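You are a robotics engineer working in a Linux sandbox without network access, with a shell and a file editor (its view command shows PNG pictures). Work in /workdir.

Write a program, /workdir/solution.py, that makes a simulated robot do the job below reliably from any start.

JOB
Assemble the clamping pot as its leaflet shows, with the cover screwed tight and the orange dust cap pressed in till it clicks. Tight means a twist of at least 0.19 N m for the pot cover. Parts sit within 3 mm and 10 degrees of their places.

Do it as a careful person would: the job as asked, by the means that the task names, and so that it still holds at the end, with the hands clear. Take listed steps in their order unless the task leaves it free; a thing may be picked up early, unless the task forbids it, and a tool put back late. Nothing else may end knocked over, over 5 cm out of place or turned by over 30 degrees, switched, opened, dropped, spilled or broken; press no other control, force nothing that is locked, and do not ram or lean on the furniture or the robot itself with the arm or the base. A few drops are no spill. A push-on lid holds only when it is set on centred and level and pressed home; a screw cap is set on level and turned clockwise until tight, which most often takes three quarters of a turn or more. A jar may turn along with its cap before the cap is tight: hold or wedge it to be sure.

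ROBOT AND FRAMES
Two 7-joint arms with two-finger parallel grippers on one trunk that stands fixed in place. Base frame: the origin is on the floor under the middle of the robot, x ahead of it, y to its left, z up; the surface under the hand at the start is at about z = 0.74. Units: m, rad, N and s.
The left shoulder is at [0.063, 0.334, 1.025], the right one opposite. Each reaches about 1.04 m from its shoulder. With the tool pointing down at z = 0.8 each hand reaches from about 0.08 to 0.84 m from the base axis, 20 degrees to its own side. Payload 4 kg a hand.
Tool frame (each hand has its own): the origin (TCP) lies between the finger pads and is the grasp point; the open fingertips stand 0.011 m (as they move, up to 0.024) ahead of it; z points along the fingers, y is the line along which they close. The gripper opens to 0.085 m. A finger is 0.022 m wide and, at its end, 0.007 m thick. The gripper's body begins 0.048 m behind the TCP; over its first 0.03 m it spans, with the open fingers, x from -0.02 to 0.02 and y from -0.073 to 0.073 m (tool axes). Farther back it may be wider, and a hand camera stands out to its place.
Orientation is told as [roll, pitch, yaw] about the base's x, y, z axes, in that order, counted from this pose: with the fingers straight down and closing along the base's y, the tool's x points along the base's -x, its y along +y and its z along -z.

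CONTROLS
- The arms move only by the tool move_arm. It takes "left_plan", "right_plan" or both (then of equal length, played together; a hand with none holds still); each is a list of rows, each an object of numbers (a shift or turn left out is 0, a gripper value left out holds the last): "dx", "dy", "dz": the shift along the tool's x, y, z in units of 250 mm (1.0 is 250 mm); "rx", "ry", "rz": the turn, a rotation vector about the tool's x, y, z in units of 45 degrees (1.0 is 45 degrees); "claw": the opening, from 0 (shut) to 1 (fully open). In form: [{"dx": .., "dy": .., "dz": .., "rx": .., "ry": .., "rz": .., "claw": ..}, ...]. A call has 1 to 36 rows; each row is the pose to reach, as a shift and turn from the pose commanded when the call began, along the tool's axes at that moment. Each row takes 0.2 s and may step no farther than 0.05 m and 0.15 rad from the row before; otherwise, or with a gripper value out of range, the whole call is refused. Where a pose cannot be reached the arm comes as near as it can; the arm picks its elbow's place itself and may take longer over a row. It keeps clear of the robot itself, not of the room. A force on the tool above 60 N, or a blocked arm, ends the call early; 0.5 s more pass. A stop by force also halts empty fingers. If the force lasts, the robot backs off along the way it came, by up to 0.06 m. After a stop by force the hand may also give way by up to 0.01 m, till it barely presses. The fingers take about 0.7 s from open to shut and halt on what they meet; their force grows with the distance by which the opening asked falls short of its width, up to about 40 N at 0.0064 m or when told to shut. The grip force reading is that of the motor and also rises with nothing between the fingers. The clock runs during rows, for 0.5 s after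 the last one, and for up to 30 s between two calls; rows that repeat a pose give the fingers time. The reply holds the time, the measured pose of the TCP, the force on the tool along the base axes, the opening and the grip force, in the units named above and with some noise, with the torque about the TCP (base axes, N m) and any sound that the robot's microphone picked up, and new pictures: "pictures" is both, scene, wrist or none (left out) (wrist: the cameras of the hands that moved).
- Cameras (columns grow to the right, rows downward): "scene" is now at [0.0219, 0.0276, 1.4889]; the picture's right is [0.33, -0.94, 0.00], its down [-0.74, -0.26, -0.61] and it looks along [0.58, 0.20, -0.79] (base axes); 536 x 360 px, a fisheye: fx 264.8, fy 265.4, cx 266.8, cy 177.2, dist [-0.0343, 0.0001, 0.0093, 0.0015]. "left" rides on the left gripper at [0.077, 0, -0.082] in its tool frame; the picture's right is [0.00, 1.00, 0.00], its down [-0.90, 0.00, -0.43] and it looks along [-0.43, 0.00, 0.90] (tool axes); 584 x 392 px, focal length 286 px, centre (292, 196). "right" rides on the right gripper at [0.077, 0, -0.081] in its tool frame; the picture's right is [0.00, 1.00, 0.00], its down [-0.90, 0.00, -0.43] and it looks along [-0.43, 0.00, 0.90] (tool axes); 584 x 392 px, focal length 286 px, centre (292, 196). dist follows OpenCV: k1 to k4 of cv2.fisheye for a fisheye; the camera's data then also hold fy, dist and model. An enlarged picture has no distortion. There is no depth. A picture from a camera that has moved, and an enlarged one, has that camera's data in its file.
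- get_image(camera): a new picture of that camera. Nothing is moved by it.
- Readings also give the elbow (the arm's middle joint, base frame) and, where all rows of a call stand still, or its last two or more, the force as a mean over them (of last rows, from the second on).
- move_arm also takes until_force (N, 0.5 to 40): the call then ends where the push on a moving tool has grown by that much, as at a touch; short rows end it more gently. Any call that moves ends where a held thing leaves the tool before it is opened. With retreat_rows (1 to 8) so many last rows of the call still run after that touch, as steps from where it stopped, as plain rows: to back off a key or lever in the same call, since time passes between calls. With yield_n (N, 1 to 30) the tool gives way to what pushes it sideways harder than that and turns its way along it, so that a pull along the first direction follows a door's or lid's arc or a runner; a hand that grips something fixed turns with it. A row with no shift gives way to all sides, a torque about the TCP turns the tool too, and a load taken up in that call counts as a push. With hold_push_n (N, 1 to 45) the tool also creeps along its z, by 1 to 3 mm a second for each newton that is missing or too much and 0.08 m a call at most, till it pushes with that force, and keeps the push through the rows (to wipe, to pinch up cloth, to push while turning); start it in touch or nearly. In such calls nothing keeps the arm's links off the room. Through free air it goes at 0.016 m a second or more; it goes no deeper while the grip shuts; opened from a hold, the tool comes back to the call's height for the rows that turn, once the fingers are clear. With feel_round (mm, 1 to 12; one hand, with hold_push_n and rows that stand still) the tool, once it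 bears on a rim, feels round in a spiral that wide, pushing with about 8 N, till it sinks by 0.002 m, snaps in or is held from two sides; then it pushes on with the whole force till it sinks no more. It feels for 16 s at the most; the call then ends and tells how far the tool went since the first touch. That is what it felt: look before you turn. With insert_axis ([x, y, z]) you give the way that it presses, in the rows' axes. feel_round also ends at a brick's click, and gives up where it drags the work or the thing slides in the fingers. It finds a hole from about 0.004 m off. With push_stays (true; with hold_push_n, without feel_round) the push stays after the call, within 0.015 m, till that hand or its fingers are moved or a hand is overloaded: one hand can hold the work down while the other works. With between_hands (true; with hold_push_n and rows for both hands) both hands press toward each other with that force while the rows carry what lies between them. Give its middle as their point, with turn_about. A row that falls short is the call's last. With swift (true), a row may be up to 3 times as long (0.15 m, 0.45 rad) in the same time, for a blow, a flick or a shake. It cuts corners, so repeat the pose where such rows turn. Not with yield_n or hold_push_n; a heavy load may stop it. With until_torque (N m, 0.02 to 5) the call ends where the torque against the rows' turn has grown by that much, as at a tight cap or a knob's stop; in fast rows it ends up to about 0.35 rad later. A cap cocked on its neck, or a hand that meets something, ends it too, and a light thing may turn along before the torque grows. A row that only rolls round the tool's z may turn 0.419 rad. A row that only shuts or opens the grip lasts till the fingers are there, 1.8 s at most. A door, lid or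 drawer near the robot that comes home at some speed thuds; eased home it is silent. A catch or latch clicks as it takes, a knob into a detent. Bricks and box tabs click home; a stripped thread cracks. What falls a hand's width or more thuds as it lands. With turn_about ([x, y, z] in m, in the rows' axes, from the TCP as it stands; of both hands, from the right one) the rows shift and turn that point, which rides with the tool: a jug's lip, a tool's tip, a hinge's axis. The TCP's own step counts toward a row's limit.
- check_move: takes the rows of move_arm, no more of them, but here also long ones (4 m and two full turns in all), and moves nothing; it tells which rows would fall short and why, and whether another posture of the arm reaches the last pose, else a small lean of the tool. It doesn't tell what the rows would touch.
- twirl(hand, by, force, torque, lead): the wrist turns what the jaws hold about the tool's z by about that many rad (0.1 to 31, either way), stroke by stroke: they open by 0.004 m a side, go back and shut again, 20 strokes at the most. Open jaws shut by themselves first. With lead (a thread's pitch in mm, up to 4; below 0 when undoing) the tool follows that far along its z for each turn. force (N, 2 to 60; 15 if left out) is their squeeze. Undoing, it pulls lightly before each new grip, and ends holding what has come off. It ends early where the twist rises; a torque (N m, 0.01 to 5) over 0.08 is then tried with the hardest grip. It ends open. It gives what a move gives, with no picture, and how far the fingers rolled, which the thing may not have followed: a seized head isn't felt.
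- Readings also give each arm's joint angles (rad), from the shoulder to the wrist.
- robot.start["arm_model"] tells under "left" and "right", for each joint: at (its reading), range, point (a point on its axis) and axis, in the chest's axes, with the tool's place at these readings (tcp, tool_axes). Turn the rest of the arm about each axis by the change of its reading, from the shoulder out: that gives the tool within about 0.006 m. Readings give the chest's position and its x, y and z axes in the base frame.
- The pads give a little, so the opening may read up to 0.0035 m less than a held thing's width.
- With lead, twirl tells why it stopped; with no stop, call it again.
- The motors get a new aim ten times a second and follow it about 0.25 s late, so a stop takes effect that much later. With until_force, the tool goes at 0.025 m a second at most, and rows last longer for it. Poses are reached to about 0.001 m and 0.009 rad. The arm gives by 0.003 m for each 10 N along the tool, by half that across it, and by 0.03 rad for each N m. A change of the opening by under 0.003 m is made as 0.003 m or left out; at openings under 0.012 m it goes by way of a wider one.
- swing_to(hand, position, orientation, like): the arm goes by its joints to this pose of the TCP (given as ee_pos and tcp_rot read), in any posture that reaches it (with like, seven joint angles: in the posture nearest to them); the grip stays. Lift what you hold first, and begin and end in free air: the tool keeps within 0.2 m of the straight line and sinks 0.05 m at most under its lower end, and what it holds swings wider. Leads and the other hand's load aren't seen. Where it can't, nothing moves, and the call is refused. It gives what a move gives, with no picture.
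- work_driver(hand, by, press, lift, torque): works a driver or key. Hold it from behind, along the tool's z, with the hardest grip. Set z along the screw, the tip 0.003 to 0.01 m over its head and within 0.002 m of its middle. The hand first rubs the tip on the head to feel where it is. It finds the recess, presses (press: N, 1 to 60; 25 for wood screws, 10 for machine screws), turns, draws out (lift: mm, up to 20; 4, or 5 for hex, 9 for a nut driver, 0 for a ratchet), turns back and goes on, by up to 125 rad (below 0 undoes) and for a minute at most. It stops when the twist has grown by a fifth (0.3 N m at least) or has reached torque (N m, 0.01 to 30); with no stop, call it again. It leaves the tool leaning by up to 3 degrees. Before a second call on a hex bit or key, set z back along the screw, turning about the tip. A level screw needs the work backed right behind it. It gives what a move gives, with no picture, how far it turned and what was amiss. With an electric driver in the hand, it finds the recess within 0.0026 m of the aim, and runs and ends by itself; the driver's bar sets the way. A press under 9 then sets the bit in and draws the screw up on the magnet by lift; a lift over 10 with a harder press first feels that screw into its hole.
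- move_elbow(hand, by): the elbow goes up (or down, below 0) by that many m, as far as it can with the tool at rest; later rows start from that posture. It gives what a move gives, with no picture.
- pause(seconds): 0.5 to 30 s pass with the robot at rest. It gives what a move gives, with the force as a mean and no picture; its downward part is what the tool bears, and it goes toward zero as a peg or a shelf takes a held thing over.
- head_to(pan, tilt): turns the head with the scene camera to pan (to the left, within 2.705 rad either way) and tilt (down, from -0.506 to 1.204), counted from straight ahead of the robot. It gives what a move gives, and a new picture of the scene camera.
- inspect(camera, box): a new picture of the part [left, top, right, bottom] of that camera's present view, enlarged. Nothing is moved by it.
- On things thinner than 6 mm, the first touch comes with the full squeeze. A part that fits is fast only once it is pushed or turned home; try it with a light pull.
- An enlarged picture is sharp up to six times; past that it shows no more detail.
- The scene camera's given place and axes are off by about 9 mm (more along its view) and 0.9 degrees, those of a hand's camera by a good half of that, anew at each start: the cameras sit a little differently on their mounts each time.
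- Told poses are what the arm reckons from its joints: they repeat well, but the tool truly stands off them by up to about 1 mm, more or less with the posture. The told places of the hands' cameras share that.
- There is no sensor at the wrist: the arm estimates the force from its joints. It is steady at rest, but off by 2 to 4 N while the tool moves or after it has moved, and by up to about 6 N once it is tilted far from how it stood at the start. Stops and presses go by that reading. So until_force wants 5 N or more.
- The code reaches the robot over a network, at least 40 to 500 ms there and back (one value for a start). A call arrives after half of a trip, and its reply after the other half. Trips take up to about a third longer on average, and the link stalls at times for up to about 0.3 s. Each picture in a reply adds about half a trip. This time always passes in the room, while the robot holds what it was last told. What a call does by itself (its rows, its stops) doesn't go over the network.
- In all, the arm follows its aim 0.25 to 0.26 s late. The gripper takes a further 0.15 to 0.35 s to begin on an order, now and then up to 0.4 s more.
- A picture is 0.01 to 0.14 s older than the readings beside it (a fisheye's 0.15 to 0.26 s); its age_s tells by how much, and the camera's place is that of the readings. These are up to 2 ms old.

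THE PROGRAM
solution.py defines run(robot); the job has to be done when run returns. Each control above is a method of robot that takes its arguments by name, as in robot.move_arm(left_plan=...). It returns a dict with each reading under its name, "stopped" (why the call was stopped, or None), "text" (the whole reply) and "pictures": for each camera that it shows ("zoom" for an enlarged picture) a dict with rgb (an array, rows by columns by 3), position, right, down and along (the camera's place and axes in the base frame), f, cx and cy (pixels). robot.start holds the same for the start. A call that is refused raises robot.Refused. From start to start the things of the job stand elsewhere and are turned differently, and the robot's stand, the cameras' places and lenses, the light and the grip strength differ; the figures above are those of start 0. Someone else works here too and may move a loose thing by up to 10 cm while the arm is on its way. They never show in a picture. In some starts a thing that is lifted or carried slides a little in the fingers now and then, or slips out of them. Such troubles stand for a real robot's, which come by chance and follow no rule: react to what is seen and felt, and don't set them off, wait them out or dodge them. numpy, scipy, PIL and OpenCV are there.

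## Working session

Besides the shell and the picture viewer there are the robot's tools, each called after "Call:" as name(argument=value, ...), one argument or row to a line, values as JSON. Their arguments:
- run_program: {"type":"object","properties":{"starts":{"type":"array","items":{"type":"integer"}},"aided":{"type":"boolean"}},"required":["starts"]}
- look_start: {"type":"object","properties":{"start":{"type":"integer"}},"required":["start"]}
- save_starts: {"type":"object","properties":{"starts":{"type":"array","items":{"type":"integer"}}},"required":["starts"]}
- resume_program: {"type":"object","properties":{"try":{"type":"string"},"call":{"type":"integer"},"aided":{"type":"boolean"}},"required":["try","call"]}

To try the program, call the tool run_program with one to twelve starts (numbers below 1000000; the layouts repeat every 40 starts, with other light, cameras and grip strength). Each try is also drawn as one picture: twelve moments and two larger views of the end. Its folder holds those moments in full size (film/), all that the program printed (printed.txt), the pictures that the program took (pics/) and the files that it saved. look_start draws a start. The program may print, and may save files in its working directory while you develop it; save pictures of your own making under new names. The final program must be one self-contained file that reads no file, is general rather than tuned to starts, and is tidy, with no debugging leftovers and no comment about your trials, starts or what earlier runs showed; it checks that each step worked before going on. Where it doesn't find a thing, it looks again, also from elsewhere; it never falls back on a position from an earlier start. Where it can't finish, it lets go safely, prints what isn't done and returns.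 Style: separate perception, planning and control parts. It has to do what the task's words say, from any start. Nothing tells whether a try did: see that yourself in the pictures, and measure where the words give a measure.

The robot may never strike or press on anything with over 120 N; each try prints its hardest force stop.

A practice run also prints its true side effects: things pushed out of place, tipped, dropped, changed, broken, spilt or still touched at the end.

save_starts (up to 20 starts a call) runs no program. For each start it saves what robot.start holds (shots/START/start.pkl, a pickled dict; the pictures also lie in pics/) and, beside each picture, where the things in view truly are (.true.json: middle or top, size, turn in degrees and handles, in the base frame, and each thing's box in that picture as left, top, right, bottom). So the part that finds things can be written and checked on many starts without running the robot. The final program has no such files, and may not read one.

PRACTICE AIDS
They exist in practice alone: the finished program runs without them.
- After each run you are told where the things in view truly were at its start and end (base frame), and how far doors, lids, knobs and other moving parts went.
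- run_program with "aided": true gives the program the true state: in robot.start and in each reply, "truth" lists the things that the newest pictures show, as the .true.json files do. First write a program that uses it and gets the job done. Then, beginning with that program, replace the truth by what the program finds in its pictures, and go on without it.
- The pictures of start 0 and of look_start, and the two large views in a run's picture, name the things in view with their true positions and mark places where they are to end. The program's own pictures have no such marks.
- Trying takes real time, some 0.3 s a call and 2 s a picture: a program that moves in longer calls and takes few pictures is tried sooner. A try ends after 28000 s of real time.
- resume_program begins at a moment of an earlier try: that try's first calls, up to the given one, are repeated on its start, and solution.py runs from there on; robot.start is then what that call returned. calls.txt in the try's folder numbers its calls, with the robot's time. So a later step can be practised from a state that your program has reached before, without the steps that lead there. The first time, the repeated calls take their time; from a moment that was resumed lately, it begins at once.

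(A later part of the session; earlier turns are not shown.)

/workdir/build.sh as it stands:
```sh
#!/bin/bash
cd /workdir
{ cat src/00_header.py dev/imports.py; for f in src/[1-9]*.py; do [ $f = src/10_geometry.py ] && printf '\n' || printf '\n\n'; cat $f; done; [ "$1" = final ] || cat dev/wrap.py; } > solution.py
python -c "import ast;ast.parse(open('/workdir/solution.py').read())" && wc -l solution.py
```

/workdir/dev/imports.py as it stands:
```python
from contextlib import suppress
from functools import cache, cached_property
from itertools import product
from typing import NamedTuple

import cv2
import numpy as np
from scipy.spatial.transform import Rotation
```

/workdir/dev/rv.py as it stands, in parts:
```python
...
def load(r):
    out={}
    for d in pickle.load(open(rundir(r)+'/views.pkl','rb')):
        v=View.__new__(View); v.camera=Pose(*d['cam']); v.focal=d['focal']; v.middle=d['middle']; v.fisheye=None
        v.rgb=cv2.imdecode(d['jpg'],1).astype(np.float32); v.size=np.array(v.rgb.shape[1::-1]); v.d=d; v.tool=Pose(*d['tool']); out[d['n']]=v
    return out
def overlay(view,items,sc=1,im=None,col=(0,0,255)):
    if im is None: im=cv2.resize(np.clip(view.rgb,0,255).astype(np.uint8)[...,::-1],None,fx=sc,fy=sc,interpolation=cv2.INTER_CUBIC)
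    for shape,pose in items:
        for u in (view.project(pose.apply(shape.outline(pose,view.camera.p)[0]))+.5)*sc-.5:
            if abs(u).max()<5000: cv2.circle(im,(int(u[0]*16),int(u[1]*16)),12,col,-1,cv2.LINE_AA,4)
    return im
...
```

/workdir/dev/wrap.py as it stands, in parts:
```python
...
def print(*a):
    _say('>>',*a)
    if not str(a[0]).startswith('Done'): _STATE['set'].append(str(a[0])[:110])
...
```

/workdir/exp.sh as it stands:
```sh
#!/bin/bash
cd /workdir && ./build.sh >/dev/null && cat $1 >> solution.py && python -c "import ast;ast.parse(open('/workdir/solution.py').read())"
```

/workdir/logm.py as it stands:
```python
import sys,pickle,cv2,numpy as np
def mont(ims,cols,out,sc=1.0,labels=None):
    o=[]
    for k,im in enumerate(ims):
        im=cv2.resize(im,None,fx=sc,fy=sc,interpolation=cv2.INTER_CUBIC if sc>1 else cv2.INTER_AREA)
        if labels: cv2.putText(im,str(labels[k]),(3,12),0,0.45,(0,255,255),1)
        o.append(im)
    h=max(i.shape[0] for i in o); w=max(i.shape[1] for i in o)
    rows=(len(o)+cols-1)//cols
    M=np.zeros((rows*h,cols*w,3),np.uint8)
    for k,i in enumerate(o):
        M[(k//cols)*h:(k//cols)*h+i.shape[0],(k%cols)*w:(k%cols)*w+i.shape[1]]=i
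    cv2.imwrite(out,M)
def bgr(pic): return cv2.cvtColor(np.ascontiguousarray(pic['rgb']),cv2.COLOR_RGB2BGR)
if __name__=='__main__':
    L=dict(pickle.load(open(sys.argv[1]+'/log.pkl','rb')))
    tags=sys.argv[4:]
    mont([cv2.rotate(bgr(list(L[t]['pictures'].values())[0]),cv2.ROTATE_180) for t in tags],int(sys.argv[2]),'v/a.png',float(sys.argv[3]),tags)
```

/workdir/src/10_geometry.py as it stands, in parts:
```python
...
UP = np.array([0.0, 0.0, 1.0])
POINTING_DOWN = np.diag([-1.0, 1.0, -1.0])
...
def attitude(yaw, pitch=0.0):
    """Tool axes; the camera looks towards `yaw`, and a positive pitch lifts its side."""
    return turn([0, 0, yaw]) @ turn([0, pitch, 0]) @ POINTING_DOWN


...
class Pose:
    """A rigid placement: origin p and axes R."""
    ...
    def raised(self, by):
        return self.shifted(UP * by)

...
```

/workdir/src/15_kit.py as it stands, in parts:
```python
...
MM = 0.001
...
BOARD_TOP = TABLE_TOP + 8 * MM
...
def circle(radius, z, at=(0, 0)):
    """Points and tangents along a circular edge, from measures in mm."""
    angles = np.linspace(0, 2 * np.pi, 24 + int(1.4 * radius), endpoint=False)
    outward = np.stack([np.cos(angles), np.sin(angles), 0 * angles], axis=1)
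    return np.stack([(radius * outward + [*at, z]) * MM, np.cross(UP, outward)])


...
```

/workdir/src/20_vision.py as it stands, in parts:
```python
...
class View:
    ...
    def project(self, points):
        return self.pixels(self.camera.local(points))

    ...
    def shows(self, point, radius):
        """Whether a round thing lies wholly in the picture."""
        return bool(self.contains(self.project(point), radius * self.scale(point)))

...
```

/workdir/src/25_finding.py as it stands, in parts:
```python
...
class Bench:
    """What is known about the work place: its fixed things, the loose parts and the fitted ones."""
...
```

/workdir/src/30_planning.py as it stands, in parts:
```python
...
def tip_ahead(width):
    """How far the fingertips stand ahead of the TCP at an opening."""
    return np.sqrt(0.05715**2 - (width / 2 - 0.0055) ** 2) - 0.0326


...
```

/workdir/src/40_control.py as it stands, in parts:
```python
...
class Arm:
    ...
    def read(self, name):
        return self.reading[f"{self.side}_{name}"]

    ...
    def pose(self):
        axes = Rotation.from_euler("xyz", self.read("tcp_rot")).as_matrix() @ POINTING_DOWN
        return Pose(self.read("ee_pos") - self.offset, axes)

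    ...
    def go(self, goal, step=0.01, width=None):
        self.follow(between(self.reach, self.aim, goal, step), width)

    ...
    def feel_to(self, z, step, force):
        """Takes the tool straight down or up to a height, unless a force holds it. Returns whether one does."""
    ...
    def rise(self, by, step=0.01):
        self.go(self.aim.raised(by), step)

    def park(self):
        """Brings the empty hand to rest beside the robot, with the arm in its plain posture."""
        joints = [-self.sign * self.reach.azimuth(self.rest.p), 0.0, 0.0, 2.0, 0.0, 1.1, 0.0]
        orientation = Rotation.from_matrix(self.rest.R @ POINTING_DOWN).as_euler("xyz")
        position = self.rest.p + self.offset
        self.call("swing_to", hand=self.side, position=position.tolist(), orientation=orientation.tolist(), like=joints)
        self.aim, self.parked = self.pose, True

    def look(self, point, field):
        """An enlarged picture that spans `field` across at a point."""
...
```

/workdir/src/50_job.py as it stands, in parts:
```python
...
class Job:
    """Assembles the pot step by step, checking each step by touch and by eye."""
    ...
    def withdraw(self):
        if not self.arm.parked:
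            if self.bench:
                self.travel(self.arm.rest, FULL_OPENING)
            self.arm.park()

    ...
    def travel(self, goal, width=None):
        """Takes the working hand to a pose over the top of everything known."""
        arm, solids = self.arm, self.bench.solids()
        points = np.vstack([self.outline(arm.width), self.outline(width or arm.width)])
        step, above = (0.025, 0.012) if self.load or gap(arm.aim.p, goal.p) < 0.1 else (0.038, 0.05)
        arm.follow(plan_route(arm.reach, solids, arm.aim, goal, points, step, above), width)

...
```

```bash
cd /workdir; for s in 9 12; do echo == $s; grep -n "see\|>>\|!" runs/022_start$s/log.txt | cut -c1-260 | (head -8; echo ...; tail -22); done; cat dev/rv.py; ls shots
```

```text
== 9
4:  49.5 #15   see cov[10.7,-105.9,34.9] q0.9 dus[115,-145.5,11.1] q0.8
5:  53.7 #17   see 
6:  58.0 #19   see cag[-64.7,160,6.1] q1.0 cov[11.4,-106,34.5] q0.9 bal[78.1,77.8,6] q0.8 bal[58.5,115.8,6] q0.7
9:  96.2 #33   see cag[-63.6,160.6,6.1] q1.0 pis[-95.8,319.8,10.4] q1.0 spr[-9.7,289.6,11] q0.6 spr[-130,238,11] q0.6
10: 100.5 #35   see spr[47.2,356.4,3] q1.0 spr[1,323.3,11] q0.5 spr[-9.9,288.5,11] q0.5 bal[59.6,115,6] q0.8 bal[78.6,77,6] q0.7
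12: 100.5 #35 >> Done: find the base on its board.
14: 113.7 #39   see spr[-130.8,238.2,10.8] q1.0
27: 163.2 #64   see spr[16.6,16.9,24] q0.5
...
== 12
4:  48.6 #15   see cov[21.2,-289.1,34.5] q0.9 dus[88.5,-106.7,12.2] q0.7
5:  52.3 #17   see 
6:  56.2 #19   see cag[-81.3,117.9,5.8] q1.0 spr[77.5,109.7,10.9] q0.6 bal[-7.2,85.5,6] q0.5
9:  92.5 #33   see cag[-80.6,118,6.7] q1.0 pis[-86.7,315.9,11.2] q0.9 bal[-6.2,83.2,6] q0.7
10:  96.3 #35   see spr[110,353,3] q1.0 spr[12,351,3] q1.0 spr[78,108,11] q0.5 spr[51,321,11] q0.5 bal[63,362,-2] q0.7 bal[-7,83,6] q0.8
12:  96.3 #35 >> Done: find the base on its board.
13: 100.5 #37   see spr[77.3,108.7,10.8] q1.0
25: 140.3 #58   see spr[16.3,15.9,24] q0.6 bal[-7,84.8,6] q0.6
...
"""load views.pkl of a run"""
import sys,os,pickle,glob; sys.path.insert(0,'/workdir'); sys.path.insert(0,'/workdir/dev')
for _f in ['/workdir/dev/imports.py']+sorted(glob.glob('/workdir/src/[1-9]*.py')):
    exec(compile(open(_f).read(),_f,'exec'))
from logm import mont
PARTS={p.name:p for p in (SPRING,PISTON,CAGE,BALL,COVER,CAP)}
NAMES={SPRING:'die spring',PISTON:'pot piston',CAGE:'ball cage',BALL:'steel ball',COVER:'pot cover',CAP:'dust cap'}
def rundir(r):
    if os.path.isdir(r): return r
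    a,b=r.split('_'); return '/workdir/runs/%03d_start%s'%(int(a),b)
def load(r):
    out={}
    for d in pickle.load(open(rundir(r)+'/views.pkl','rb')):
        v=View.__new__(View); v.camera=Pose(*d['cam']); v.focal=d['focal']; v.middle=d['middle']; v.fisheye=None
        v.rgb=cv2.imdecode(d['jpg'],1).astype(np.float32); v.size=np.array(v.rgb.shape[1::-1]); v.d=d; v.tool=Pose(*d['tool']); out[d['n']]=v
    return out
def overlay(view,items,sc=1,im=None,col=(0,0,255)):
    if im is None: im=cv2.resize(np.clip(view.rgb,0,255).astype(np.uint8)[...,::-1],None,fx=sc,fy=sc,interpolation=cv2.INTER_CUBIC)
    for shape,pose in items:
        for u in (view.project(pose.apply(shape.outline(pose,view.camera.p)[0]))+.5)*sc-.5:
            if abs(u).max()<5000: cv2.circle(im,(int(u[0]*16),int(u[1]*16)),12,col,-1,cv2.LINE_AA,4)
    return im
if __name__=='__main__':
    cols,sc=int(sys.argv[1]),float(sys.argv[2]); ims=[];lab=[]; plain='-p' in sys.argv
    for a in sys.argv[3:]:
        if a=='-p': continue
        if '_' in a: V=load(a); r=a; continue
        v=V[int(a)]; ims.append(overlay(v,[] if plain else [(PARTS[n],Pose(p,R)) for n,p,R in v.d['items']],sc)); lab.append(r+' '+a)
    mont(ims,cols,'/workdir/v/a.png',1.0,lab)
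0
1
10
11
12
13
14
15
16
17
18
19
2
3
4
5
6
7
8
9
```

View /workdir/runs/022_start9/film.png

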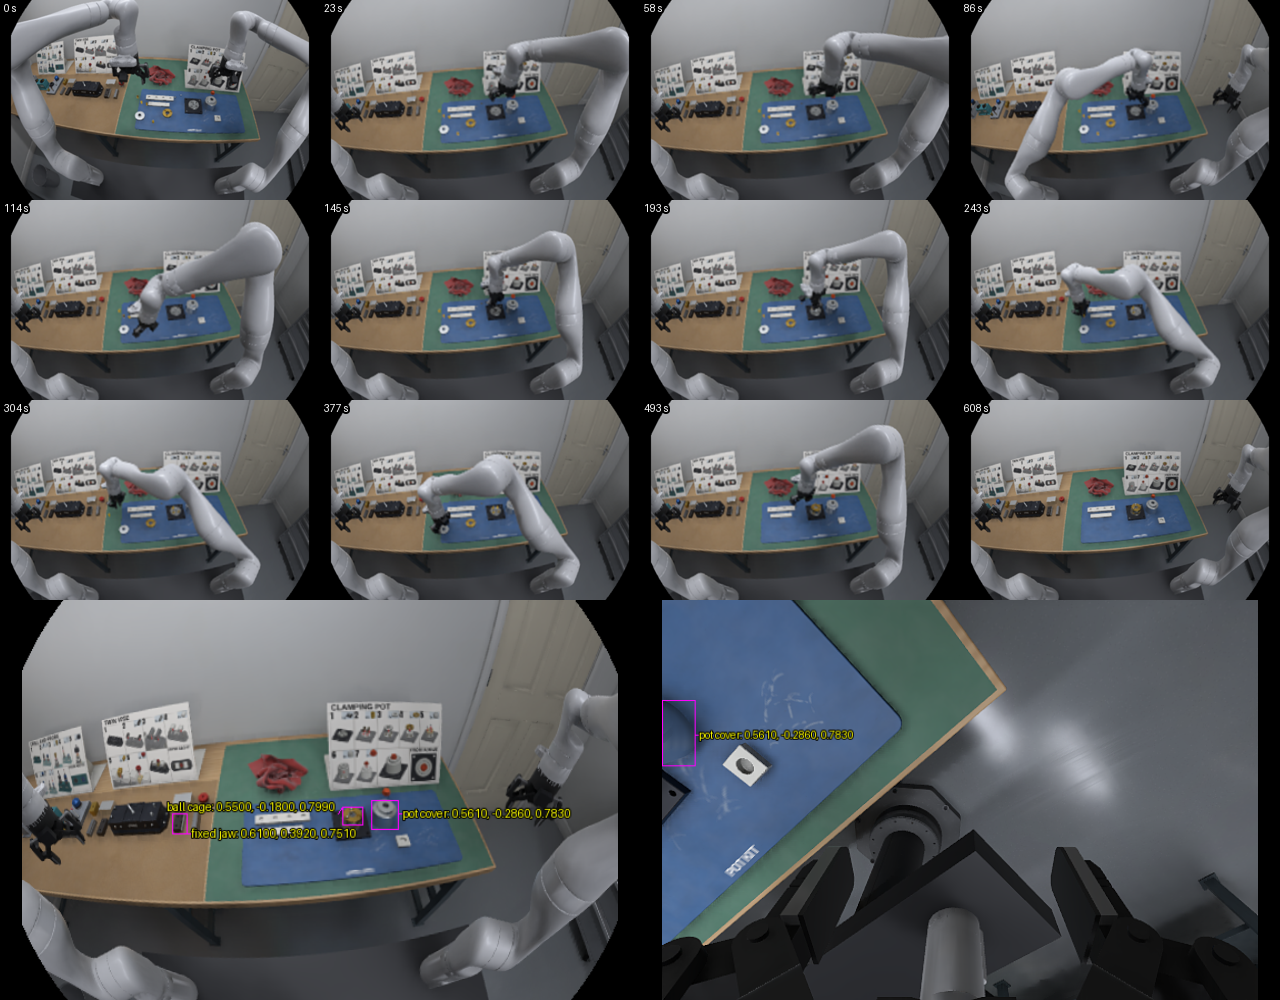

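```bash
cd /workdir; cat > /tmp/q.py <<'EOF'
import sys; sys.path.insert(0,'/workdir/dev')
from rv import *
for r in ('22_9','22_12'):
    V=load(r); seen={}
    for n,v in V.items():
        for t in v.d['truth'] or []:
            if t['name']=='steel ball': seen.setdefault(tuple(np.round(t['centre'],2)),[]).append((n,t['centre']))
    print(r)
    for k,l in seen.items(): print('  ',l[0][1],[n for n,_ in l])
    print(list(V)[-14:])
EOF
python /tmp/q.py; tail -16 runs/022_start9/log.txt | cut -c1-250;  tail -16 runs/022_start12/log.txt | cut -c1-250
```

```text
22_9
   [0.628, -0.103, 0.754] [5, 7, 9, 11, 13, 15, 17, 19, 23, 25, 27, 29, 31, 33, 35, 39, 41, 51, 64, 66, 68, 78, 91, 93, 95, 105, 118, 120, 122, 133, 135, 137, 147, 159, 161, 163, 173, 179, 181, 183, 190, 199, 201, 203]
   [0.609, -0.065, 0.754] [5, 7, 9, 11, 13, 15, 17, 19, 23, 25, 27, 29, 31, 33, 35, 39, 41, 51, 64, 66, 68, 78, 91, 93, 95, 105, 118, 120, 122, 133, 135, 137, 147, 159, 161, 163, 173, 179, 181, 183, 190, 199, 201, 203, 213, 221, 223, 225]
   [0.571, -0.18, 0.82] [213]
   [0.57, -0.18, 0.804] [221, 223, 225, 235, 243, 245, 247, 249, 253, 255, 257, 259, 261, 263, 267, 269, 271]
   [0.541, -0.163, 0.819] [235]
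   [0.54, -0.162, 0.804] [243, 245, 247, 249, 253, 255, 257, 259, 261, 263, 267, 269, 271]
[235, 243, 245, 247, 249, 253, 255, 257, 259, 261, 263, 267, 269, 271]
22_12
   [0.543, 0.104, 0.754] [5, 7, 9, 11, 13, 15, 17, 19, 23, 25, 27, 29, 31, 33, 35, 37, 39, 46, 58, 60, 62, 72, 74, 85, 87, 89, 99, 112, 114, 116, 126, 128, 130, 143, 145, 147, 155, 163, 165, 167, 177, 179, 187, 189, 191]
   [0.613, 0.383, 0.746] [5, 7, 9, 11, 13, 15, 17, 19, 23, 25, 27, 29, 31, 33, 35, 37, 39, 46, 58, 60, 62, 72, 74, 85, 87, 89, 99, 112, 114, 116, 126, 128, 130, 143, 145, 147, 155, 163, 165, 167, 177, 179, 187, 189, 191, 201, 209, 211, 213]
   [0.542, 0.038, 0.819] [201]
   [0.541, 0.037, 0.804] [209, 211, 213, 220, 228, 232, 234, 236, 240, 242, 244, 246, 248, 250, 254, 256, 258]
   [0.543, 0.003, 0.819] [220]
   [0.541, 0.002, 0.804] [228, 232, 234, 236, 240, 242, 244, 246, 248, 250, 254, 256, 258]
[220, 228, 232, 234, 236, 240, 242, 244, 246, 248, 250, 254, 256, 258]
 543.5 #247   see 
 547.8 #249   see cov[11.4,-106,34.5] q0.9
 554.5 #251 park right [-0.48, 0.14, 0.28, 1.78, -0.04, 1.23, 0.06]
 559.3 #253   see 
 563.4 #255   see 
 567.1 #257   see 
 571.7 #259   see 
 575.9 #261   see 
 580.2 #263   see 
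 587.7 #265 park left [-0.54, 0.14, 0.21, 1.77, -0.04, 1.23, 0.05]
 591.3 #267   see 
 596.0 #269   see 
 601.1 #271   see dus[115.2,-145.8,11.8] q0.7
 601.1 #271 >> Not done: put the three balls into the cage; screw the cover tight; press the dust cap in (no loose ball is to be found).
 608.2 #273 park right [-0.52, 0.14, 0.23, 1.78, -0.03, 1.23, 0.06]
 608.2 #273 end cpu 20
 471.7 #234   see 
 475.6 #236   see 
 483.2 #238 park right [-0.55, 0.15, 0.19, 1.77, -0.03, 1.23, 0.04]
 486.8 #240   see 
 490.5 #242   see 
 493.8 #244   see 
 497.9 #246   see 
 501.8 #248   see 
 505.9 #250   see 
 512.4 #252 park left [-0.54, 0.15, 0.21, 1.77, -0.03, 1.23, 0.04]
 516.8 #254   see 
 521.0 #256   see cov[20.8,-288.3,34.9] q0.9
 525.6 #258   see dus[89.5,-106.7,12.2] q0.8
 525.6 #258 >> Not done: put the three balls into the cage; screw the cover tight; press the dust cap in (no loose ball is to be found).
 533.3 #260 park right [-0.55, 0.15, 0.19, 1.77, -0.03, 1.23, 0.04]
 533.3 #260 end cpu 17
```

```bash
cd /workdir; python dev/rv.py 3 0.75 22_9 33 35 253 255 257 259 261 263 267 -p; ls shots/9/pics; for s in $(seq 0 19); do python - <<EOF
import json,glob
n={}
for f in glob.glob('shots/$s/pics/*.true.json'):
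    d=json.load(open(f)); 
    for t in (d if isinstance(d,list) else d.get('things',d)):
        if t['name']=='steel ball': n[tuple(t['centre'])]=1
print($s,len(n),list(n))
EOF
done
```

```text
000_left.json
000_left.png
000_left.true.json
000_right.json
000_right.png
000_right.true.json
000_scene.json
000_scene.png
000_scene.true.json
0 3 [(0.672, 0.334, 0.754), (0.792, 0.302, 0.746), (0.547, 0.278, 0.754)]
1 3 [(0.654, -0.054, 0.754), (0.521, -0.031, 0.754), (0.73, -0.094, 0.754)]
2 3 [(0.697, -0.082, 0.754), (0.763, 0.063, 0.754), (0.721, 0.102, 0.754)]
3 3 [(0.582, 0.181, 0.754), (0.477, -0.024, 0.754), (0.683, -0.018, 0.754)]
4 3 [(0.49, 0.118, 0.754), (0.484, 0.134, 0.754), (0.587, 0.214, 0.766)]
5 3 [(0.666, 0.284, 0.754), (0.644, 0.116, 0.758), (0.592, 0.096, 0.754)]
6 3 [(0.782, 0.319, 0.746), (0.564, 0.106, 0.754), (0.503, 0.252, 0.754)]
7 3 [(0.606, -0.055, 0.758), (0.707, -0.086, 0.754), (0.826, 0.052, 0.746)]
8 3 [(0.707, 0.144, 0.754), (0.461, 0.158, 0.754), (0.475, 0.119, 0.754)]
9 2 [(0.628, -0.103, 0.754), (0.609, -0.065, 0.754)]
10 3 [(0.707, 0.034, 0.754), (0.615, 0.021, 0.754), (0.617, 0.146, 0.754)]
11 3 [(0.593, 0.328, 0.754), (0.541, 0.339, 0.754), (0.69, 0.212, 0.746)]
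12 2 [(0.543, 0.104, 0.754), (0.613, 0.383, 0.746)]
13 3 [(0.713, 0.212, 0.754), (0.461, 0.213, 0.754), (0.534, 0.178, 0.754)]
14 3 [(0.736, 0.19, 0.746), (0.654, 0.232, 0.766), (0.576, 0.336, 0.746)]
15 3 [(0.511, 0.134, 0.754), (0.543, 0.245, 0.766), (0.646, 0.241, 0.754)]
16 3 [(0.568, 0.07, 0.754), (0.531, 0.096, 0.754), (0.682, 0.052, 0.754)]
17 3 [(0.543, 0.325, 0.746), (0.501, 0.173, 0.754), (0.442, 0.288, 0.754)]
18 3 [(0.485, 0.184, 0.754), (0.562, 0.276, 0.754), (0.542, 0.33, 0.746)]
19 3 [(0.63, 0.072, 0.754), (0.509, 0.191, 0.754), (0.549, 0.06, 0.754)]
```

View /workdir/v/a.png

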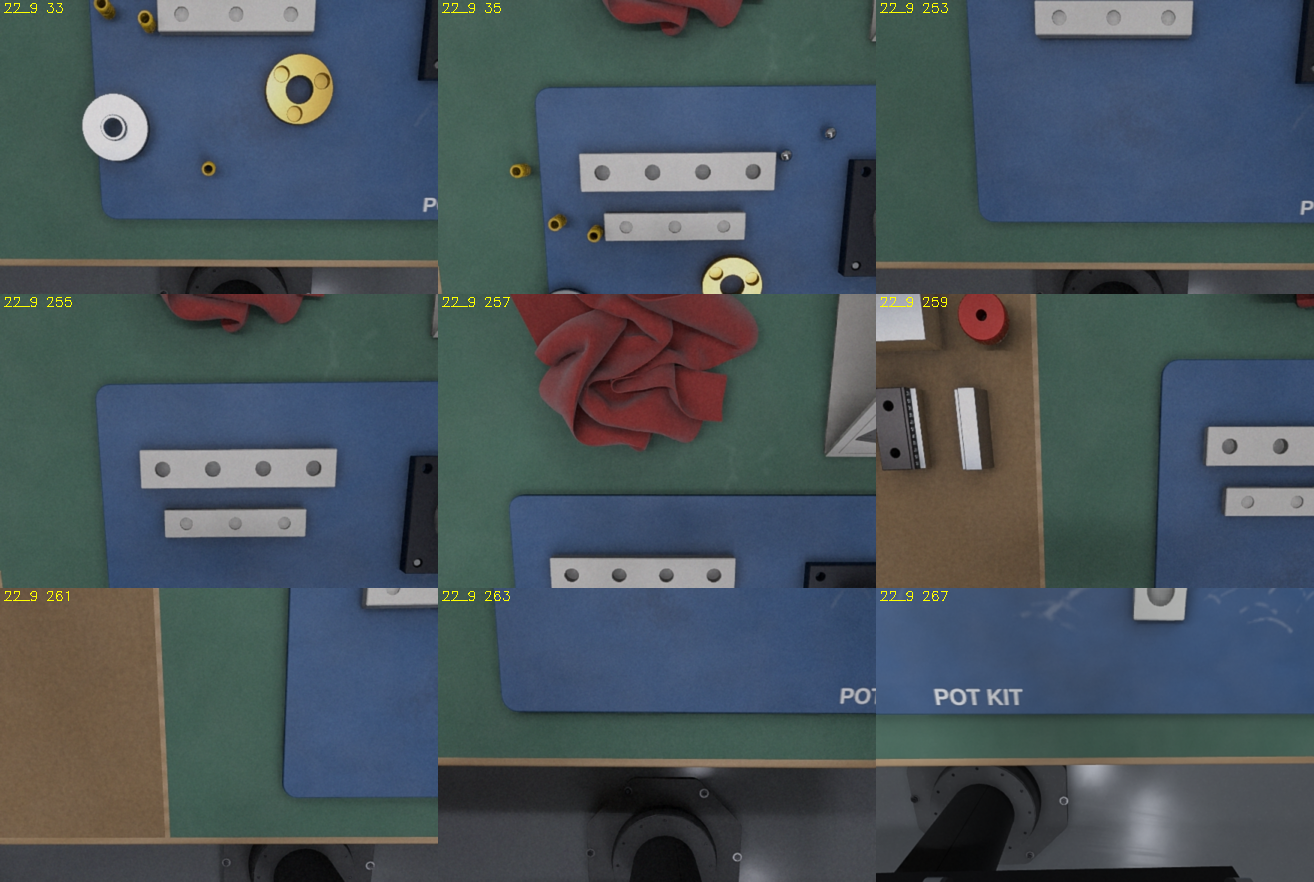

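```bash
cd /workdir; cat > dev/e2.py <<'EOF'

def _run(robot):
    job=Job(robot); known=set()
    def rep(tag,T):
        for t in T or []:
            k=tuple(t['centre'])
            if t['name']=='steel ball' and k not in known: known.add(k); _b.print(tag,t)
    rep('start',robot.start['truth'])
    for a in job.arms: a.park()
    for pan in (0,-.8,.8,1.7,-1.7,2.7):
        for tilt in (1.2,.6):
            o=robot.head_to(pan=pan,tilt=tilt); rep((pan,tilt),o['truth'])
    B=_STATE['B']
    for arm in job.arms:
        s=arm.sign
        for p,yaw,pitch in [((.2,.5*s,.9),0,0),((.15,.45*s,.62),np.pi/2*s,0),((.12,.45*s,.55),np.pi,.7),((.12,.45*s,.55),np.pi-.9*s,.7),((.12,.45*s,.55),np.pi+.9*s,.7)]:
            R=attitude(yaw,pitch)
            try:
                robot.swing_to(hand=arm.side,position=list(p),orientation=Rotation.from_matrix(R@POINTING_DOWN).as_euler('xyz').tolist())
                o=robot.get_image(camera=arm.side); rep((arm.side,p,yaw),o['truth'])
            except Exception as e: _b.print('no',p,str(e)[:60])
EOF
./exp.sh dev/e2.py
```

```text
(no output)
```

Call:
run_program(
  starts=[9,12],
  aided=true,
)

```text
start 9: the program ran to its end; ended at 68 s after 26 calls; force stops 0; side effects: none; picture: runs/023_start9/film.png
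truly, at the start (base frame, m): die spring middle [0.55, 0.143, 0.759], turned 0.0 degrees; die spring middle [0.597, 0.176, 0.751], turned 150.0 degrees; die spring middle [0.539, 0.108, 0.759], turned 141.0 degrees; die spring middle [0.419, 0.058, 0.759], turned 164.0 degrees; pot piston middle [0.454, 0.14, 0.756], turned -42.0 degrees; ball cage middle [0.486, -0.02, 0.753], turned 81.0 degrees; steel ball middle [0.628, -0.103, 0.754], turned 128.0 degrees; steel ball middle [0.609, -0.065, 0.754], turned 132.0 degrees; pot cover middle [0.561, -0.286, 0.783], turned -87.0 degrees; dust cap middle [0.665, -0.326, 0.759], turned 139.0 degrees; clamping pot base middle [0.55, -0.18, 0.772], turned -90.0 degrees; pot kit board middle [0.52, -0.18, 0.75], turned -90.0 degrees; leaflet middle [0.801, -0.347, 0.873], turned -90.0 degrees; sliding jaw middle [0.61, 0.328, 0.751], turned 92.0 degrees; clamping knob middle [0.697, 0.308, 0.758], turned -90.0 degrees; fixed jaw middle [0.61, 0.392, 0.751], turned 92.0 degrees
truly, at the end (base frame, m): pot piston middle [0.454, 0.14, 0.756], turned -42.0 degrees
start {'name': 'steel ball', 'centre': [0.628, -0.103, 0.754], 'size': [0.012, 0.012, 0.012], 'yaw': 128.0, 'tilt': 0, 'foot_top_z': [0.748, 0.76]}
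start {'name': 'steel ball', 'centre': [0.609, -0.065, 0.754], 'size': [0.012, 0.012, 0.012], 'yaw': 132.0, 'tilt': 0, 'foot_top_z': [0.748, 0.76]}
no (0.15, -0.45, 0.62) it found no way there; nothing moved
no (0.12, -0.45, 0.55) it found no way there; nothing moved
no (0.12, -0.45, 0.55) it found no way there; nothing moved
no (0.12, -0.45, 0.55) it found no way there; nothing moved
no (0.15, 0.45, 0.62) it found no way there; nothing moved
no (0.12, 0.45, 0.55) it found no way there; nothing moved
no (0.12, 0.45, 0.55) it found no way there; nothing moved
no (0.12, 0.45, 0.55) it found no way there; nothing moved
clean

start 12: the program ran to its end; ended at 63 s after 26 calls; force stops 0; side effects: none; picture: runs/023_start12/film.png
truly, at the start (base frame, m): die spring middle [0.601, 0.341, 0.759], turned -172.0 degrees; die spring middle [0.562, 0.372, 0.751], turned 79.0 degrees; die spring middle [0.66, 0.373, 0.751], turned -83.0 degrees; die spring middle [0.627, 0.129, 0.759], turned 119.0 degrees; pot piston middle [0.463, 0.337, 0.756], turned -55.0 degrees; ball cage middle [0.469, 0.138, 0.753], turned -17.0 degrees; steel ball middle [0.543, 0.104, 0.754], turned -36.0 degrees; steel ball middle [0.613, 0.383, 0.746], turned -10.0 degrees; pot cover middle [0.571, -0.269, 0.783], turned 124.0 degrees; dust cap middle [0.639, -0.087, 0.759], turned -88.0 degrees; sliding jaw middle [0.61, 0.528, 0.751], turned 92.0 degrees; clamping knob middle [0.697, 0.508, 0.758], turned -90.0 degrees; pot kit board middle [0.52, 0.02, 0.75], turned -90.0 degrees; clamping pot base middle [0.55, 0.02, 0.772], turned -90.0 degrees; fixed jaw middle [0.61, 0.592, 0.751], turned 92.0 degrees; aluminium billet middle [0.701, 0.59, 0.757], turned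 2.0 degrees
truly, at the end (base frame, m): pot piston middle [0.463, 0.337, 0.756], turned -55.0 degrees
start {'name': 'steel ball', 'centre': [0.543, 0.104, 0.754], 'size': [0.012, 0.012, 0.012], 'yaw': -36.0, 'tilt': 0, 'foot_top_z': [0.748, 0.76]}
start {'name': 'steel ball', 'centre': [0.613, 0.383, 0.746], 'size': [0.012, 0.012, 0.012], 'yaw': -10.0, 'tilt': 0, 'foot_top_z': [0.74, 0.752]}
(2.7, 1.2) {'name': 'steel ball', 'centre': [0.734, 0.271, 0.746], 'size': [0.012, 0.012, 0.012], 'yaw': 97.0, 'tilt': 109, 'foot_top_z': [0.736, 0.756]}
no (0.15, -0.45, 0.62) it found no way there; nothing moved
no (0.12, -0.45, 0.55) it found no way there; nothing moved
no (0.12, -0.45, 0.55) it found no way there; nothing moved
no (0.12, -0.45, 0.55) it found no way there; nothing moved
no (0.15, 0.45, 0.62) it found no way there; nothing moved
no (0.12, 0.45, 0.55) it found no way there; nothing moved
no (0.12, 0.45, 0.55) it found no way there; nothing moved
no (0.12, 0.45, 0.55) it found no way there; nothing moved
clean
```

```bash
cd /workdir; cat > /tmp/q.py <<'EOF'
import sys; sys.path.insert(0,'/workdir/dev')
from rv import *
V=load('22_12'); p=np.array([.734,.271,.746]); ims=[];lab=[]
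for n,v in V.items():
    if v.shows(p,.01):
        im=overlay(v,[],1.1); u=v.project(p)*1.1; cv2.circle(im,(int(u[0]),int(u[1])),16,(0,255,255),1); ims.append(im); lab.append(str(n))
mont(ims[:4],2,'/workdir/v/a.png',1.0,lab); print(lab)
EOF
python /tmp/q.py
```

```text
['35', '242', '244']
```

View /workdir/v/a.png

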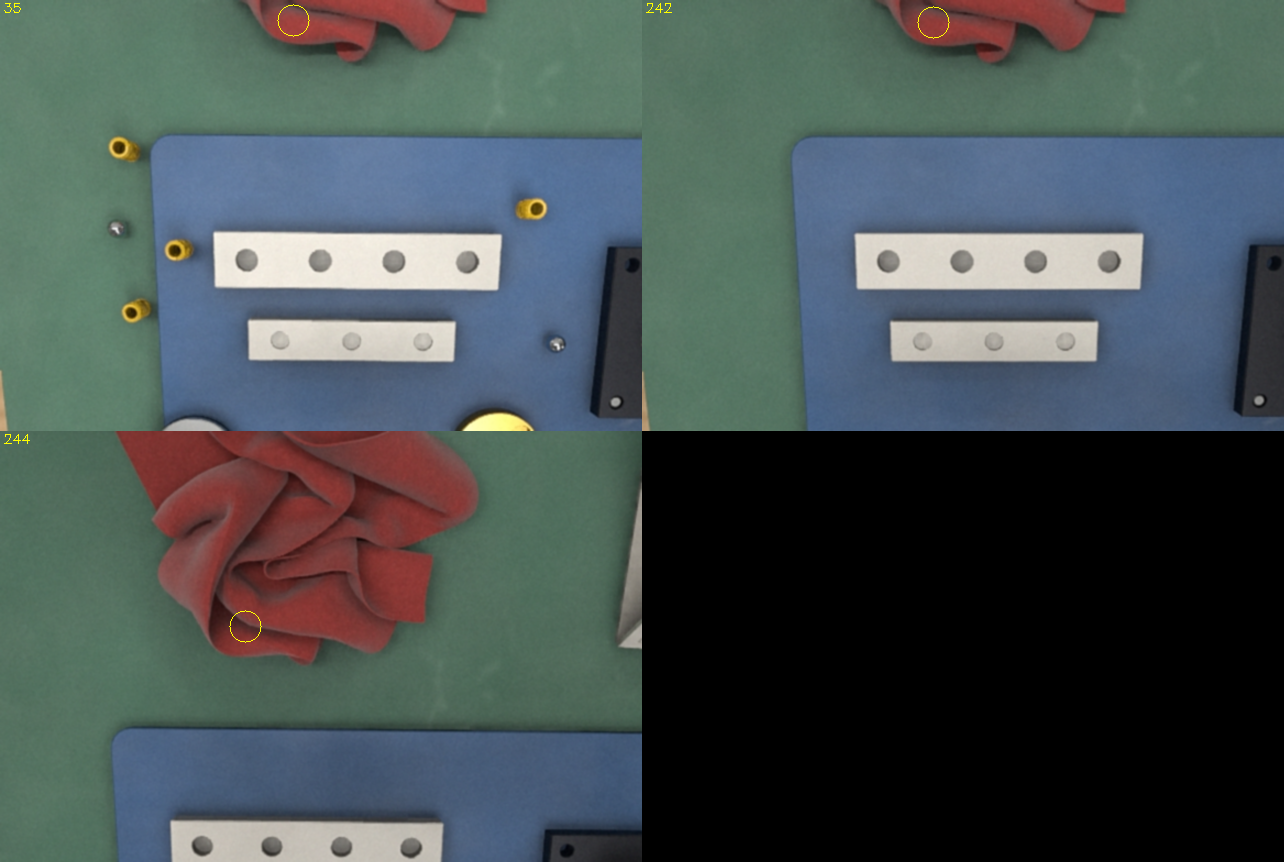

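```bash
cd /workdir; cat > dev/e2.py <<'EOF'

def _run(robot):
    job=Job(robot); known=set()
    def rep(tag,T):
        for t in T or []:
            k=tuple(t['centre'])
            if t['name']=='steel ball' and k not in known: known.add(k); _b.print(tag,t['centre'],t['tilt'])
    rep('start',robot.start['truth'])
    for a in job.arms: a.park()
    B=_STATE['B']*[1,1,0]+[0,0,BOARD_TOP]; job.bench=Bench(Pose(B),[])
    arm=job.arm=job.arms[1]
    # slanting looks at the rag
    for yaw in (np.pi,np.pi-.7,np.pi+.7):
      for pitch,z in ((1.0,.08),(1.2,.07)):
        P=B+[.21,.23,-.002]
        try:
            R=attitude(yaw+np.pi,-pitch)
            tool=Pose(P-R[:,2]*[1,1,0]*.13+UP*(z+.06),R)
            job.travel(tool.raised(.05),.085); arm.go(tool); v=arm.look(P,.25); rep(('slant',yaw,pitch),v.rec['truth'])
        except Setback as e: _b.print(e)
    arm.rise(.1); job.withdraw()
    for xy in ((.2,.17),(.22,.29)):
        P=B+[*xy,-.008]; tool=Pose(P+UP*(tip_ahead(0)+.003),attitude(np.pi,.3))
        try:
            job.travel(tool.raised(.12),0.0); r=arm.feel_to(tool.p[2],3*MM,6); _b.print('feel',r,round((arm.pose.p[2]-tool.p[2])*1000,1)); arm.look(P,.15); arm.rise(.1)
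        except Setback as e: _b.print(e)
    job.withdraw()
    for pan in (2.7,2.4,-2.7,-2.4,2.1):
        for tilt in (1.2,1.0,.8,.4,0,-.5):
            o=robot.head_to(pan=pan,tilt=tilt); rep((pan,tilt),o['truth'])
EOF
./exp.sh dev/e2.py
```

```text
(no output)
```

Call:
run_program(
  starts=[9,12],
  aided=true,
)

```text
start 9: the program ran to its end; ended at 77 s after 25 calls; force stops 0; side effects: none; picture: runs/024_start9/film.png
truly, at the start (base frame, m): die spring middle [0.55, 0.143, 0.759], turned 0.0 degrees; die spring middle [0.597, 0.176, 0.751], turned 150.0 degrees; die spring middle [0.539, 0.108, 0.759], turned 141.0 degrees; die spring middle [0.419, 0.058, 0.759], turned 164.0 degrees; pot piston middle [0.454, 0.14, 0.756], turned -42.0 degrees; ball cage middle [0.486, -0.02, 0.753], turned 81.0 degrees; steel ball middle [0.628, -0.103, 0.754], turned 128.0 degrees; steel ball middle [0.609, -0.065, 0.754], turned 132.0 degrees; pot cover middle [0.561, -0.286, 0.783], turned -87.0 degrees; dust cap middle [0.665, -0.326, 0.759], turned 139.0 degrees; clamping pot base middle [0.55, -0.18, 0.772], turned -90.0 degrees; pot kit board middle [0.52, -0.18, 0.75], turned -90.0 degrees; leaflet middle [0.801, -0.347, 0.873], turned -90.0 degrees; sliding jaw middle [0.61, 0.328, 0.751], turned 92.0 degrees; clamping knob middle [0.697, 0.308, 0.758], turned -90.0 degrees; fixed jaw middle [0.61, 0.392, 0.751], turned 92.0 degrees
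truly, at the end (base frame, m): die spring middle [0.55, 0.143, 0.759], turned 0.0 degrees; die spring middle [0.597, 0.176, 0.751], turned 150.0 degrees; die spring middle [0.539, 0.108, 0.759], turned 141.0 degrees; die spring middle [0.419, 0.058, 0.759], turned 164.0 degrees; pot piston middle [0.454, 0.14, 0.756], turned -42.0 degrees; ball cage middle [0.486, -0.02, 0.753], turned 81.0 degrees; steel ball middle [0.628, -0.103, 0.754], turned 128.0 degrees; steel ball middle [0.609, -0.065, 0.754], turned 132.0 degrees; steel ball middle [0.737, 0.06, 0.746], turned 103.0 degrees; pot cover middle [0.561, -0.286, 0.783], turned -87.0 degrees; dust cap middle [0.665, -0.326, 0.759], turned 139.0 degrees; fixed jaw middle [0.61, 0.392, 0.751], turned 92.0 degrees
start [0.628, -0.103, 0.754] 0
start [0.609, -0.065, 0.754] 0
('slant', 3.141592653589793, 1.0) [0.737, 0.06, 0.746] 81
CRASH ~~~~~~~~^^^^^^^^^^^^^^^^^^^^^^^^^^^^^^^^^^^^^^^^^^^^^^^^^^^^^^^^^^^^^^^^^^^^^^^^^^^^^^^^^^^^^^^^^^^^^^^^^^^^^^^
  File "solution.py", line 1262, in call
    raise Setback(f"{control} was refused: {refusal}") from refusal
<run_path>.Setback: swing_to was refused: it found no way there; nothing moved

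start 12: the program ran to its end; ended at 70 s after 23 calls; force stops 0; side effects: none; picture: runs/024_start12/film.png
truly, at the start (base frame, m): die spring middle [0.601, 0.341, 0.759], turned -172.0 degrees; die spring middle [0.562, 0.372, 0.751], turned 79.0 degrees; die spring middle [0.66, 0.373, 0.751], turned -83.0 degrees; die spring middle [0.627, 0.129, 0.759], turned 119.0 degrees; pot piston middle [0.463, 0.337, 0.756], turned -55.0 degrees; ball cage middle [0.469, 0.138, 0.753], turned -17.0 degrees; steel ball middle [0.543, 0.104, 0.754], turned -36.0 degrees; steel ball middle [0.613, 0.383, 0.746], turned -10.0 degrees; pot cover middle [0.571, -0.269, 0.783], turned 124.0 degrees; dust cap middle [0.639, -0.087, 0.759], turned -88.0 degrees; sliding jaw middle [0.61, 0.528, 0.751], turned 92.0 degrees; clamping knob middle [0.697, 0.508, 0.758], turned -90.0 degrees; pot kit board middle [0.52, 0.02, 0.75], turned -90.0 degrees; clamping pot base middle [0.55, 0.02, 0.772], turned -90.0 degrees; fixed jaw middle [0.61, 0.592, 0.751], turned 92.0 degrees; aluminium billet middle [0.701, 0.59, 0.757], turned 2.0 degrees
truly, at the end (base frame, m): die spring middle [0.601, 0.341, 0.759], turned -172.0 degrees; die spring middle [0.562, 0.372, 0.751], turned 79.0 degrees; die spring middle [0.66, 0.373, 0.751], turned -83.0 degrees; die spring middle [0.627, 0.129, 0.759], turned 119.0 degrees; pot piston middle [0.463, 0.337, 0.756], turned -55.0 degrees; ball cage middle [0.469, 0.138, 0.753], turned -17.0 degrees; steel ball middle [0.543, 0.104, 0.754], turned -36.0 degrees; steel ball middle [0.613, 0.383, 0.746], turned -10.0 degrees; steel ball middle [0.734, 0.271, 0.746], turned 97.0 degrees; pot cover middle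 [0.571, -0.269, 0.783], turned 124.0 degrees; dust cap middle [0.639, -0.087, 0.759], turned -88.0 degrees; sliding jaw middle [0.61, 0.528, 0.751], turned 92.0 degrees; fixed jaw middle [0.61, 0.592, 0.751], turned 92.0 degrees; clamping knob middle [0.697, 0.508, 0.758], turned -90.0 degrees; aluminium billet middle [0.701, 0.59, 0.757], turned 2.0 degrees
start [0.543, 0.104, 0.754] 0
start [0.613, 0.383, 0.746] 0
('slant', 3.141592653589793, 1.0) [0.734, 0.271, 0.746] 109
CRASH ^^^^^^^^^^^^^^^^^^^^^^^^^^^^^^^^^^^^^^^^^^^^^^^^^^^^^^^^^^^^^^^
  File "solution.py", line 1292, in follow
    stopped = self.play(poses + poses[-1:] * 2, width)
  File "solution.py", line 1287, in play
    raise Setback(f"the {self.side} arm fell short")
<run_path>.Setback: the left arm fell short
```

```bash
cd /workdir; python - <<'EOF'
import sys; sys.path.insert(0,'/workdir/dev')
from rv import *
ims=[];lab=[]
for r,p in (('24_9',[.737,.06,.746]),('24_12',[.734,.271,.746])):
  V=load(r); p=np.array(p)
  for n,v in V.items():
    im=overlay(v,[],.75); u=v.project(p)*.75; cv2.circle(im,(int(u[0]),int(u[1])),16,(0,255,255),1); ims.append(im); lab.append(r+' '+str(n)); print(r,n,np.round(v.camera.p-p,3))
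mont(ims,3,'/workdir/v/a.png',1.0,lab)
EOF
cat runs/024_start12/log.txt | cut -c1-200 | head
```

```text
24_9 6 [-0.197 -0.01   0.121]
24_9 9 [-0.203 -0.01   0.089]
24_9 12 [-0.146  0.13   0.12 ]
24_9 15 [-0.149  0.135  0.088]
24_9 18 [-0.146 -0.152  0.12 ]
24_9 21 [-0.149 -0.155  0.087]
24_12 5 [-0.194 -0.021  0.12 ]
24_12 8 [-0.199 -0.02   0.088]
24_12 11 [-0.142  0.122  0.119]
24_12 14 [-0.146  0.126  0.088]
24_12 17 [-0.142 -0.162  0.12 ]
24_12 20 [-0.146 -0.164  0.088]
   7.6 #1 park right [-0.5, 0.15, 0.24, 1.77, -0.04, 1.22, 0.06]
  16.4 #2 park left [-0.49, 0.15, 0.26, 1.77, -0.04, 1.23, 0.05]
  69.4 #23    ! the left arm fell short q [-0.86, 0.15, -0.32, 1.95, -3.05, -0.93, -3.07] at [364.0, 532.0, 975.0]
  69.4 #23 Traceback (most recent call last):
  File "solution.py", line 1831, in run
    try: _run(_Robot(robot))
         ~~~~^^^^^^^^^^^^^^^
  File "solution.py", line 1855, in _run
    arm.rise(.1); job.withdraw()
                  ~~~~~~~~~~~~^^
```

View /workdir/v/a.png

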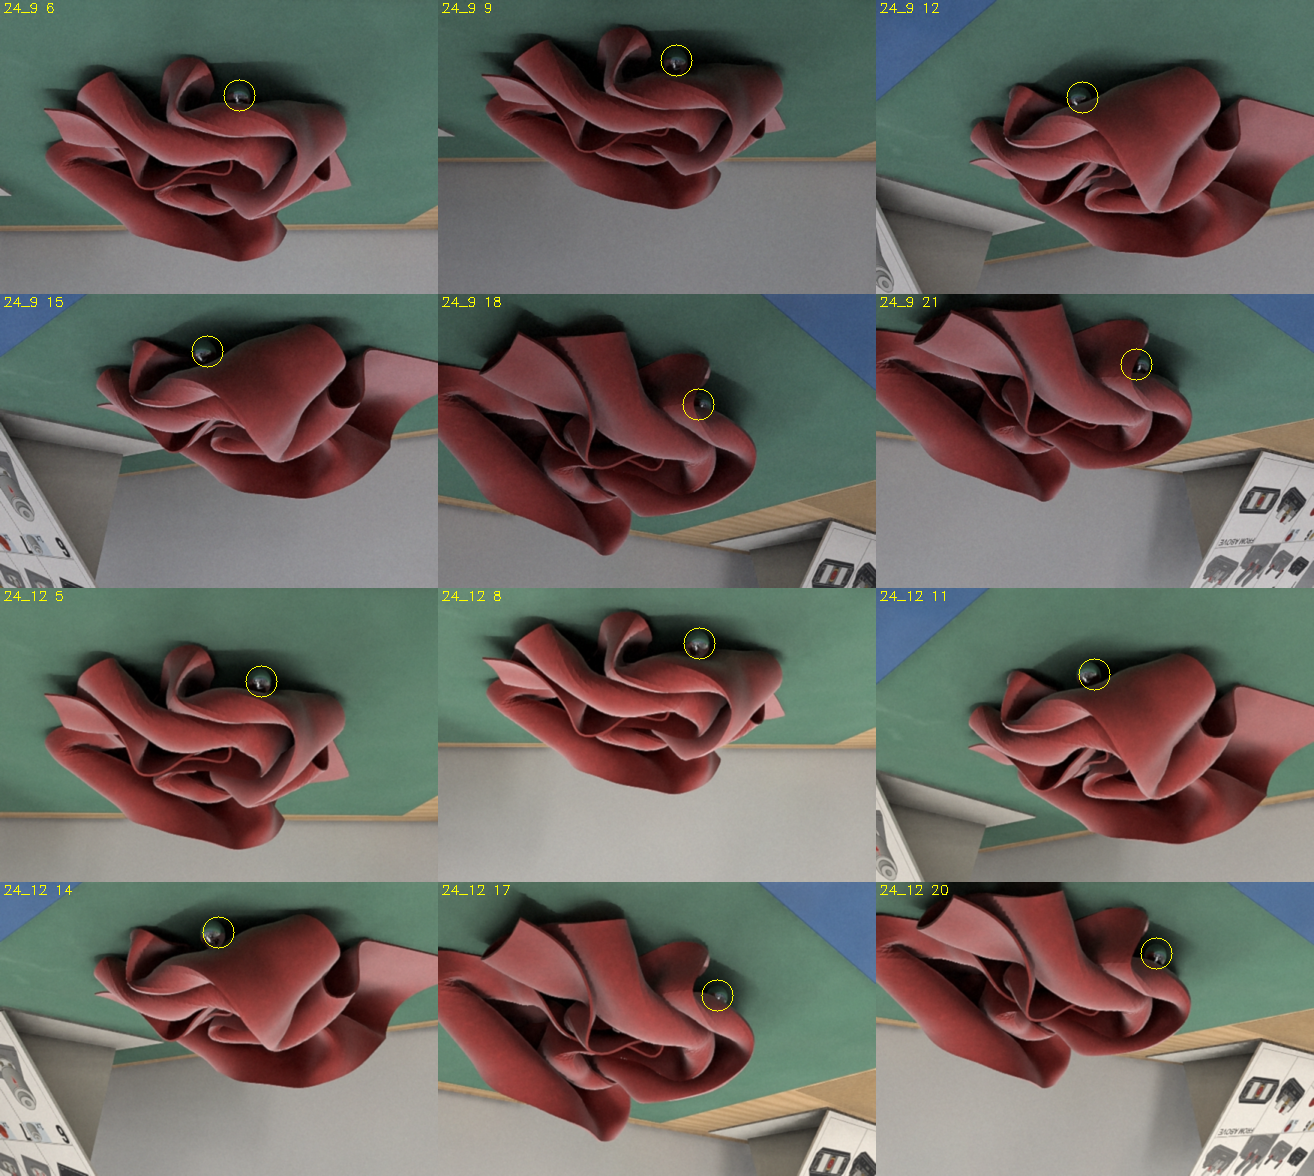

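```bash
cd /workdir; cat > dev/e2.py <<'EOF'

def _run(robot):
    job=Job(robot)
    for a in job.arms: a.park()
    B=_STATE['B']*[1,1,0]+[0,0,BOARD_TOP]; job.bench=Bench(Pose(B),[])
    arm=job.arm=job.arms[1]
    for xy in ((.15,.2),(.165,.2),(.175,.2),(.185,.2),(.2,.2),(.24,.2),(.24,.25),(.165,.275),(.175,.275),(.19,.275),(.21,.275),(.24,.30),(.24,.33),(.24,.14),(.24,.11)):
        P=B+[*xy,-.008]; tool=Pose(P+UP*(tip_ahead(0)+.002),attitude(np.pi,0))
        try:
            job.travel(tool.raised(.09),0.0); r=arm.feel_to(tool.p[2],3*MM,6); _b.print(xy,r,round((arm.pose.p[2]-tool.p[2])*1000,1),np.round(arm.read('ft_force')),end='; '); arm.go(tool.raised(.09))
        except Setback as e: _b.print(e)
EOF
./exp.sh dev/e2.py
```

```text
(no output)
```

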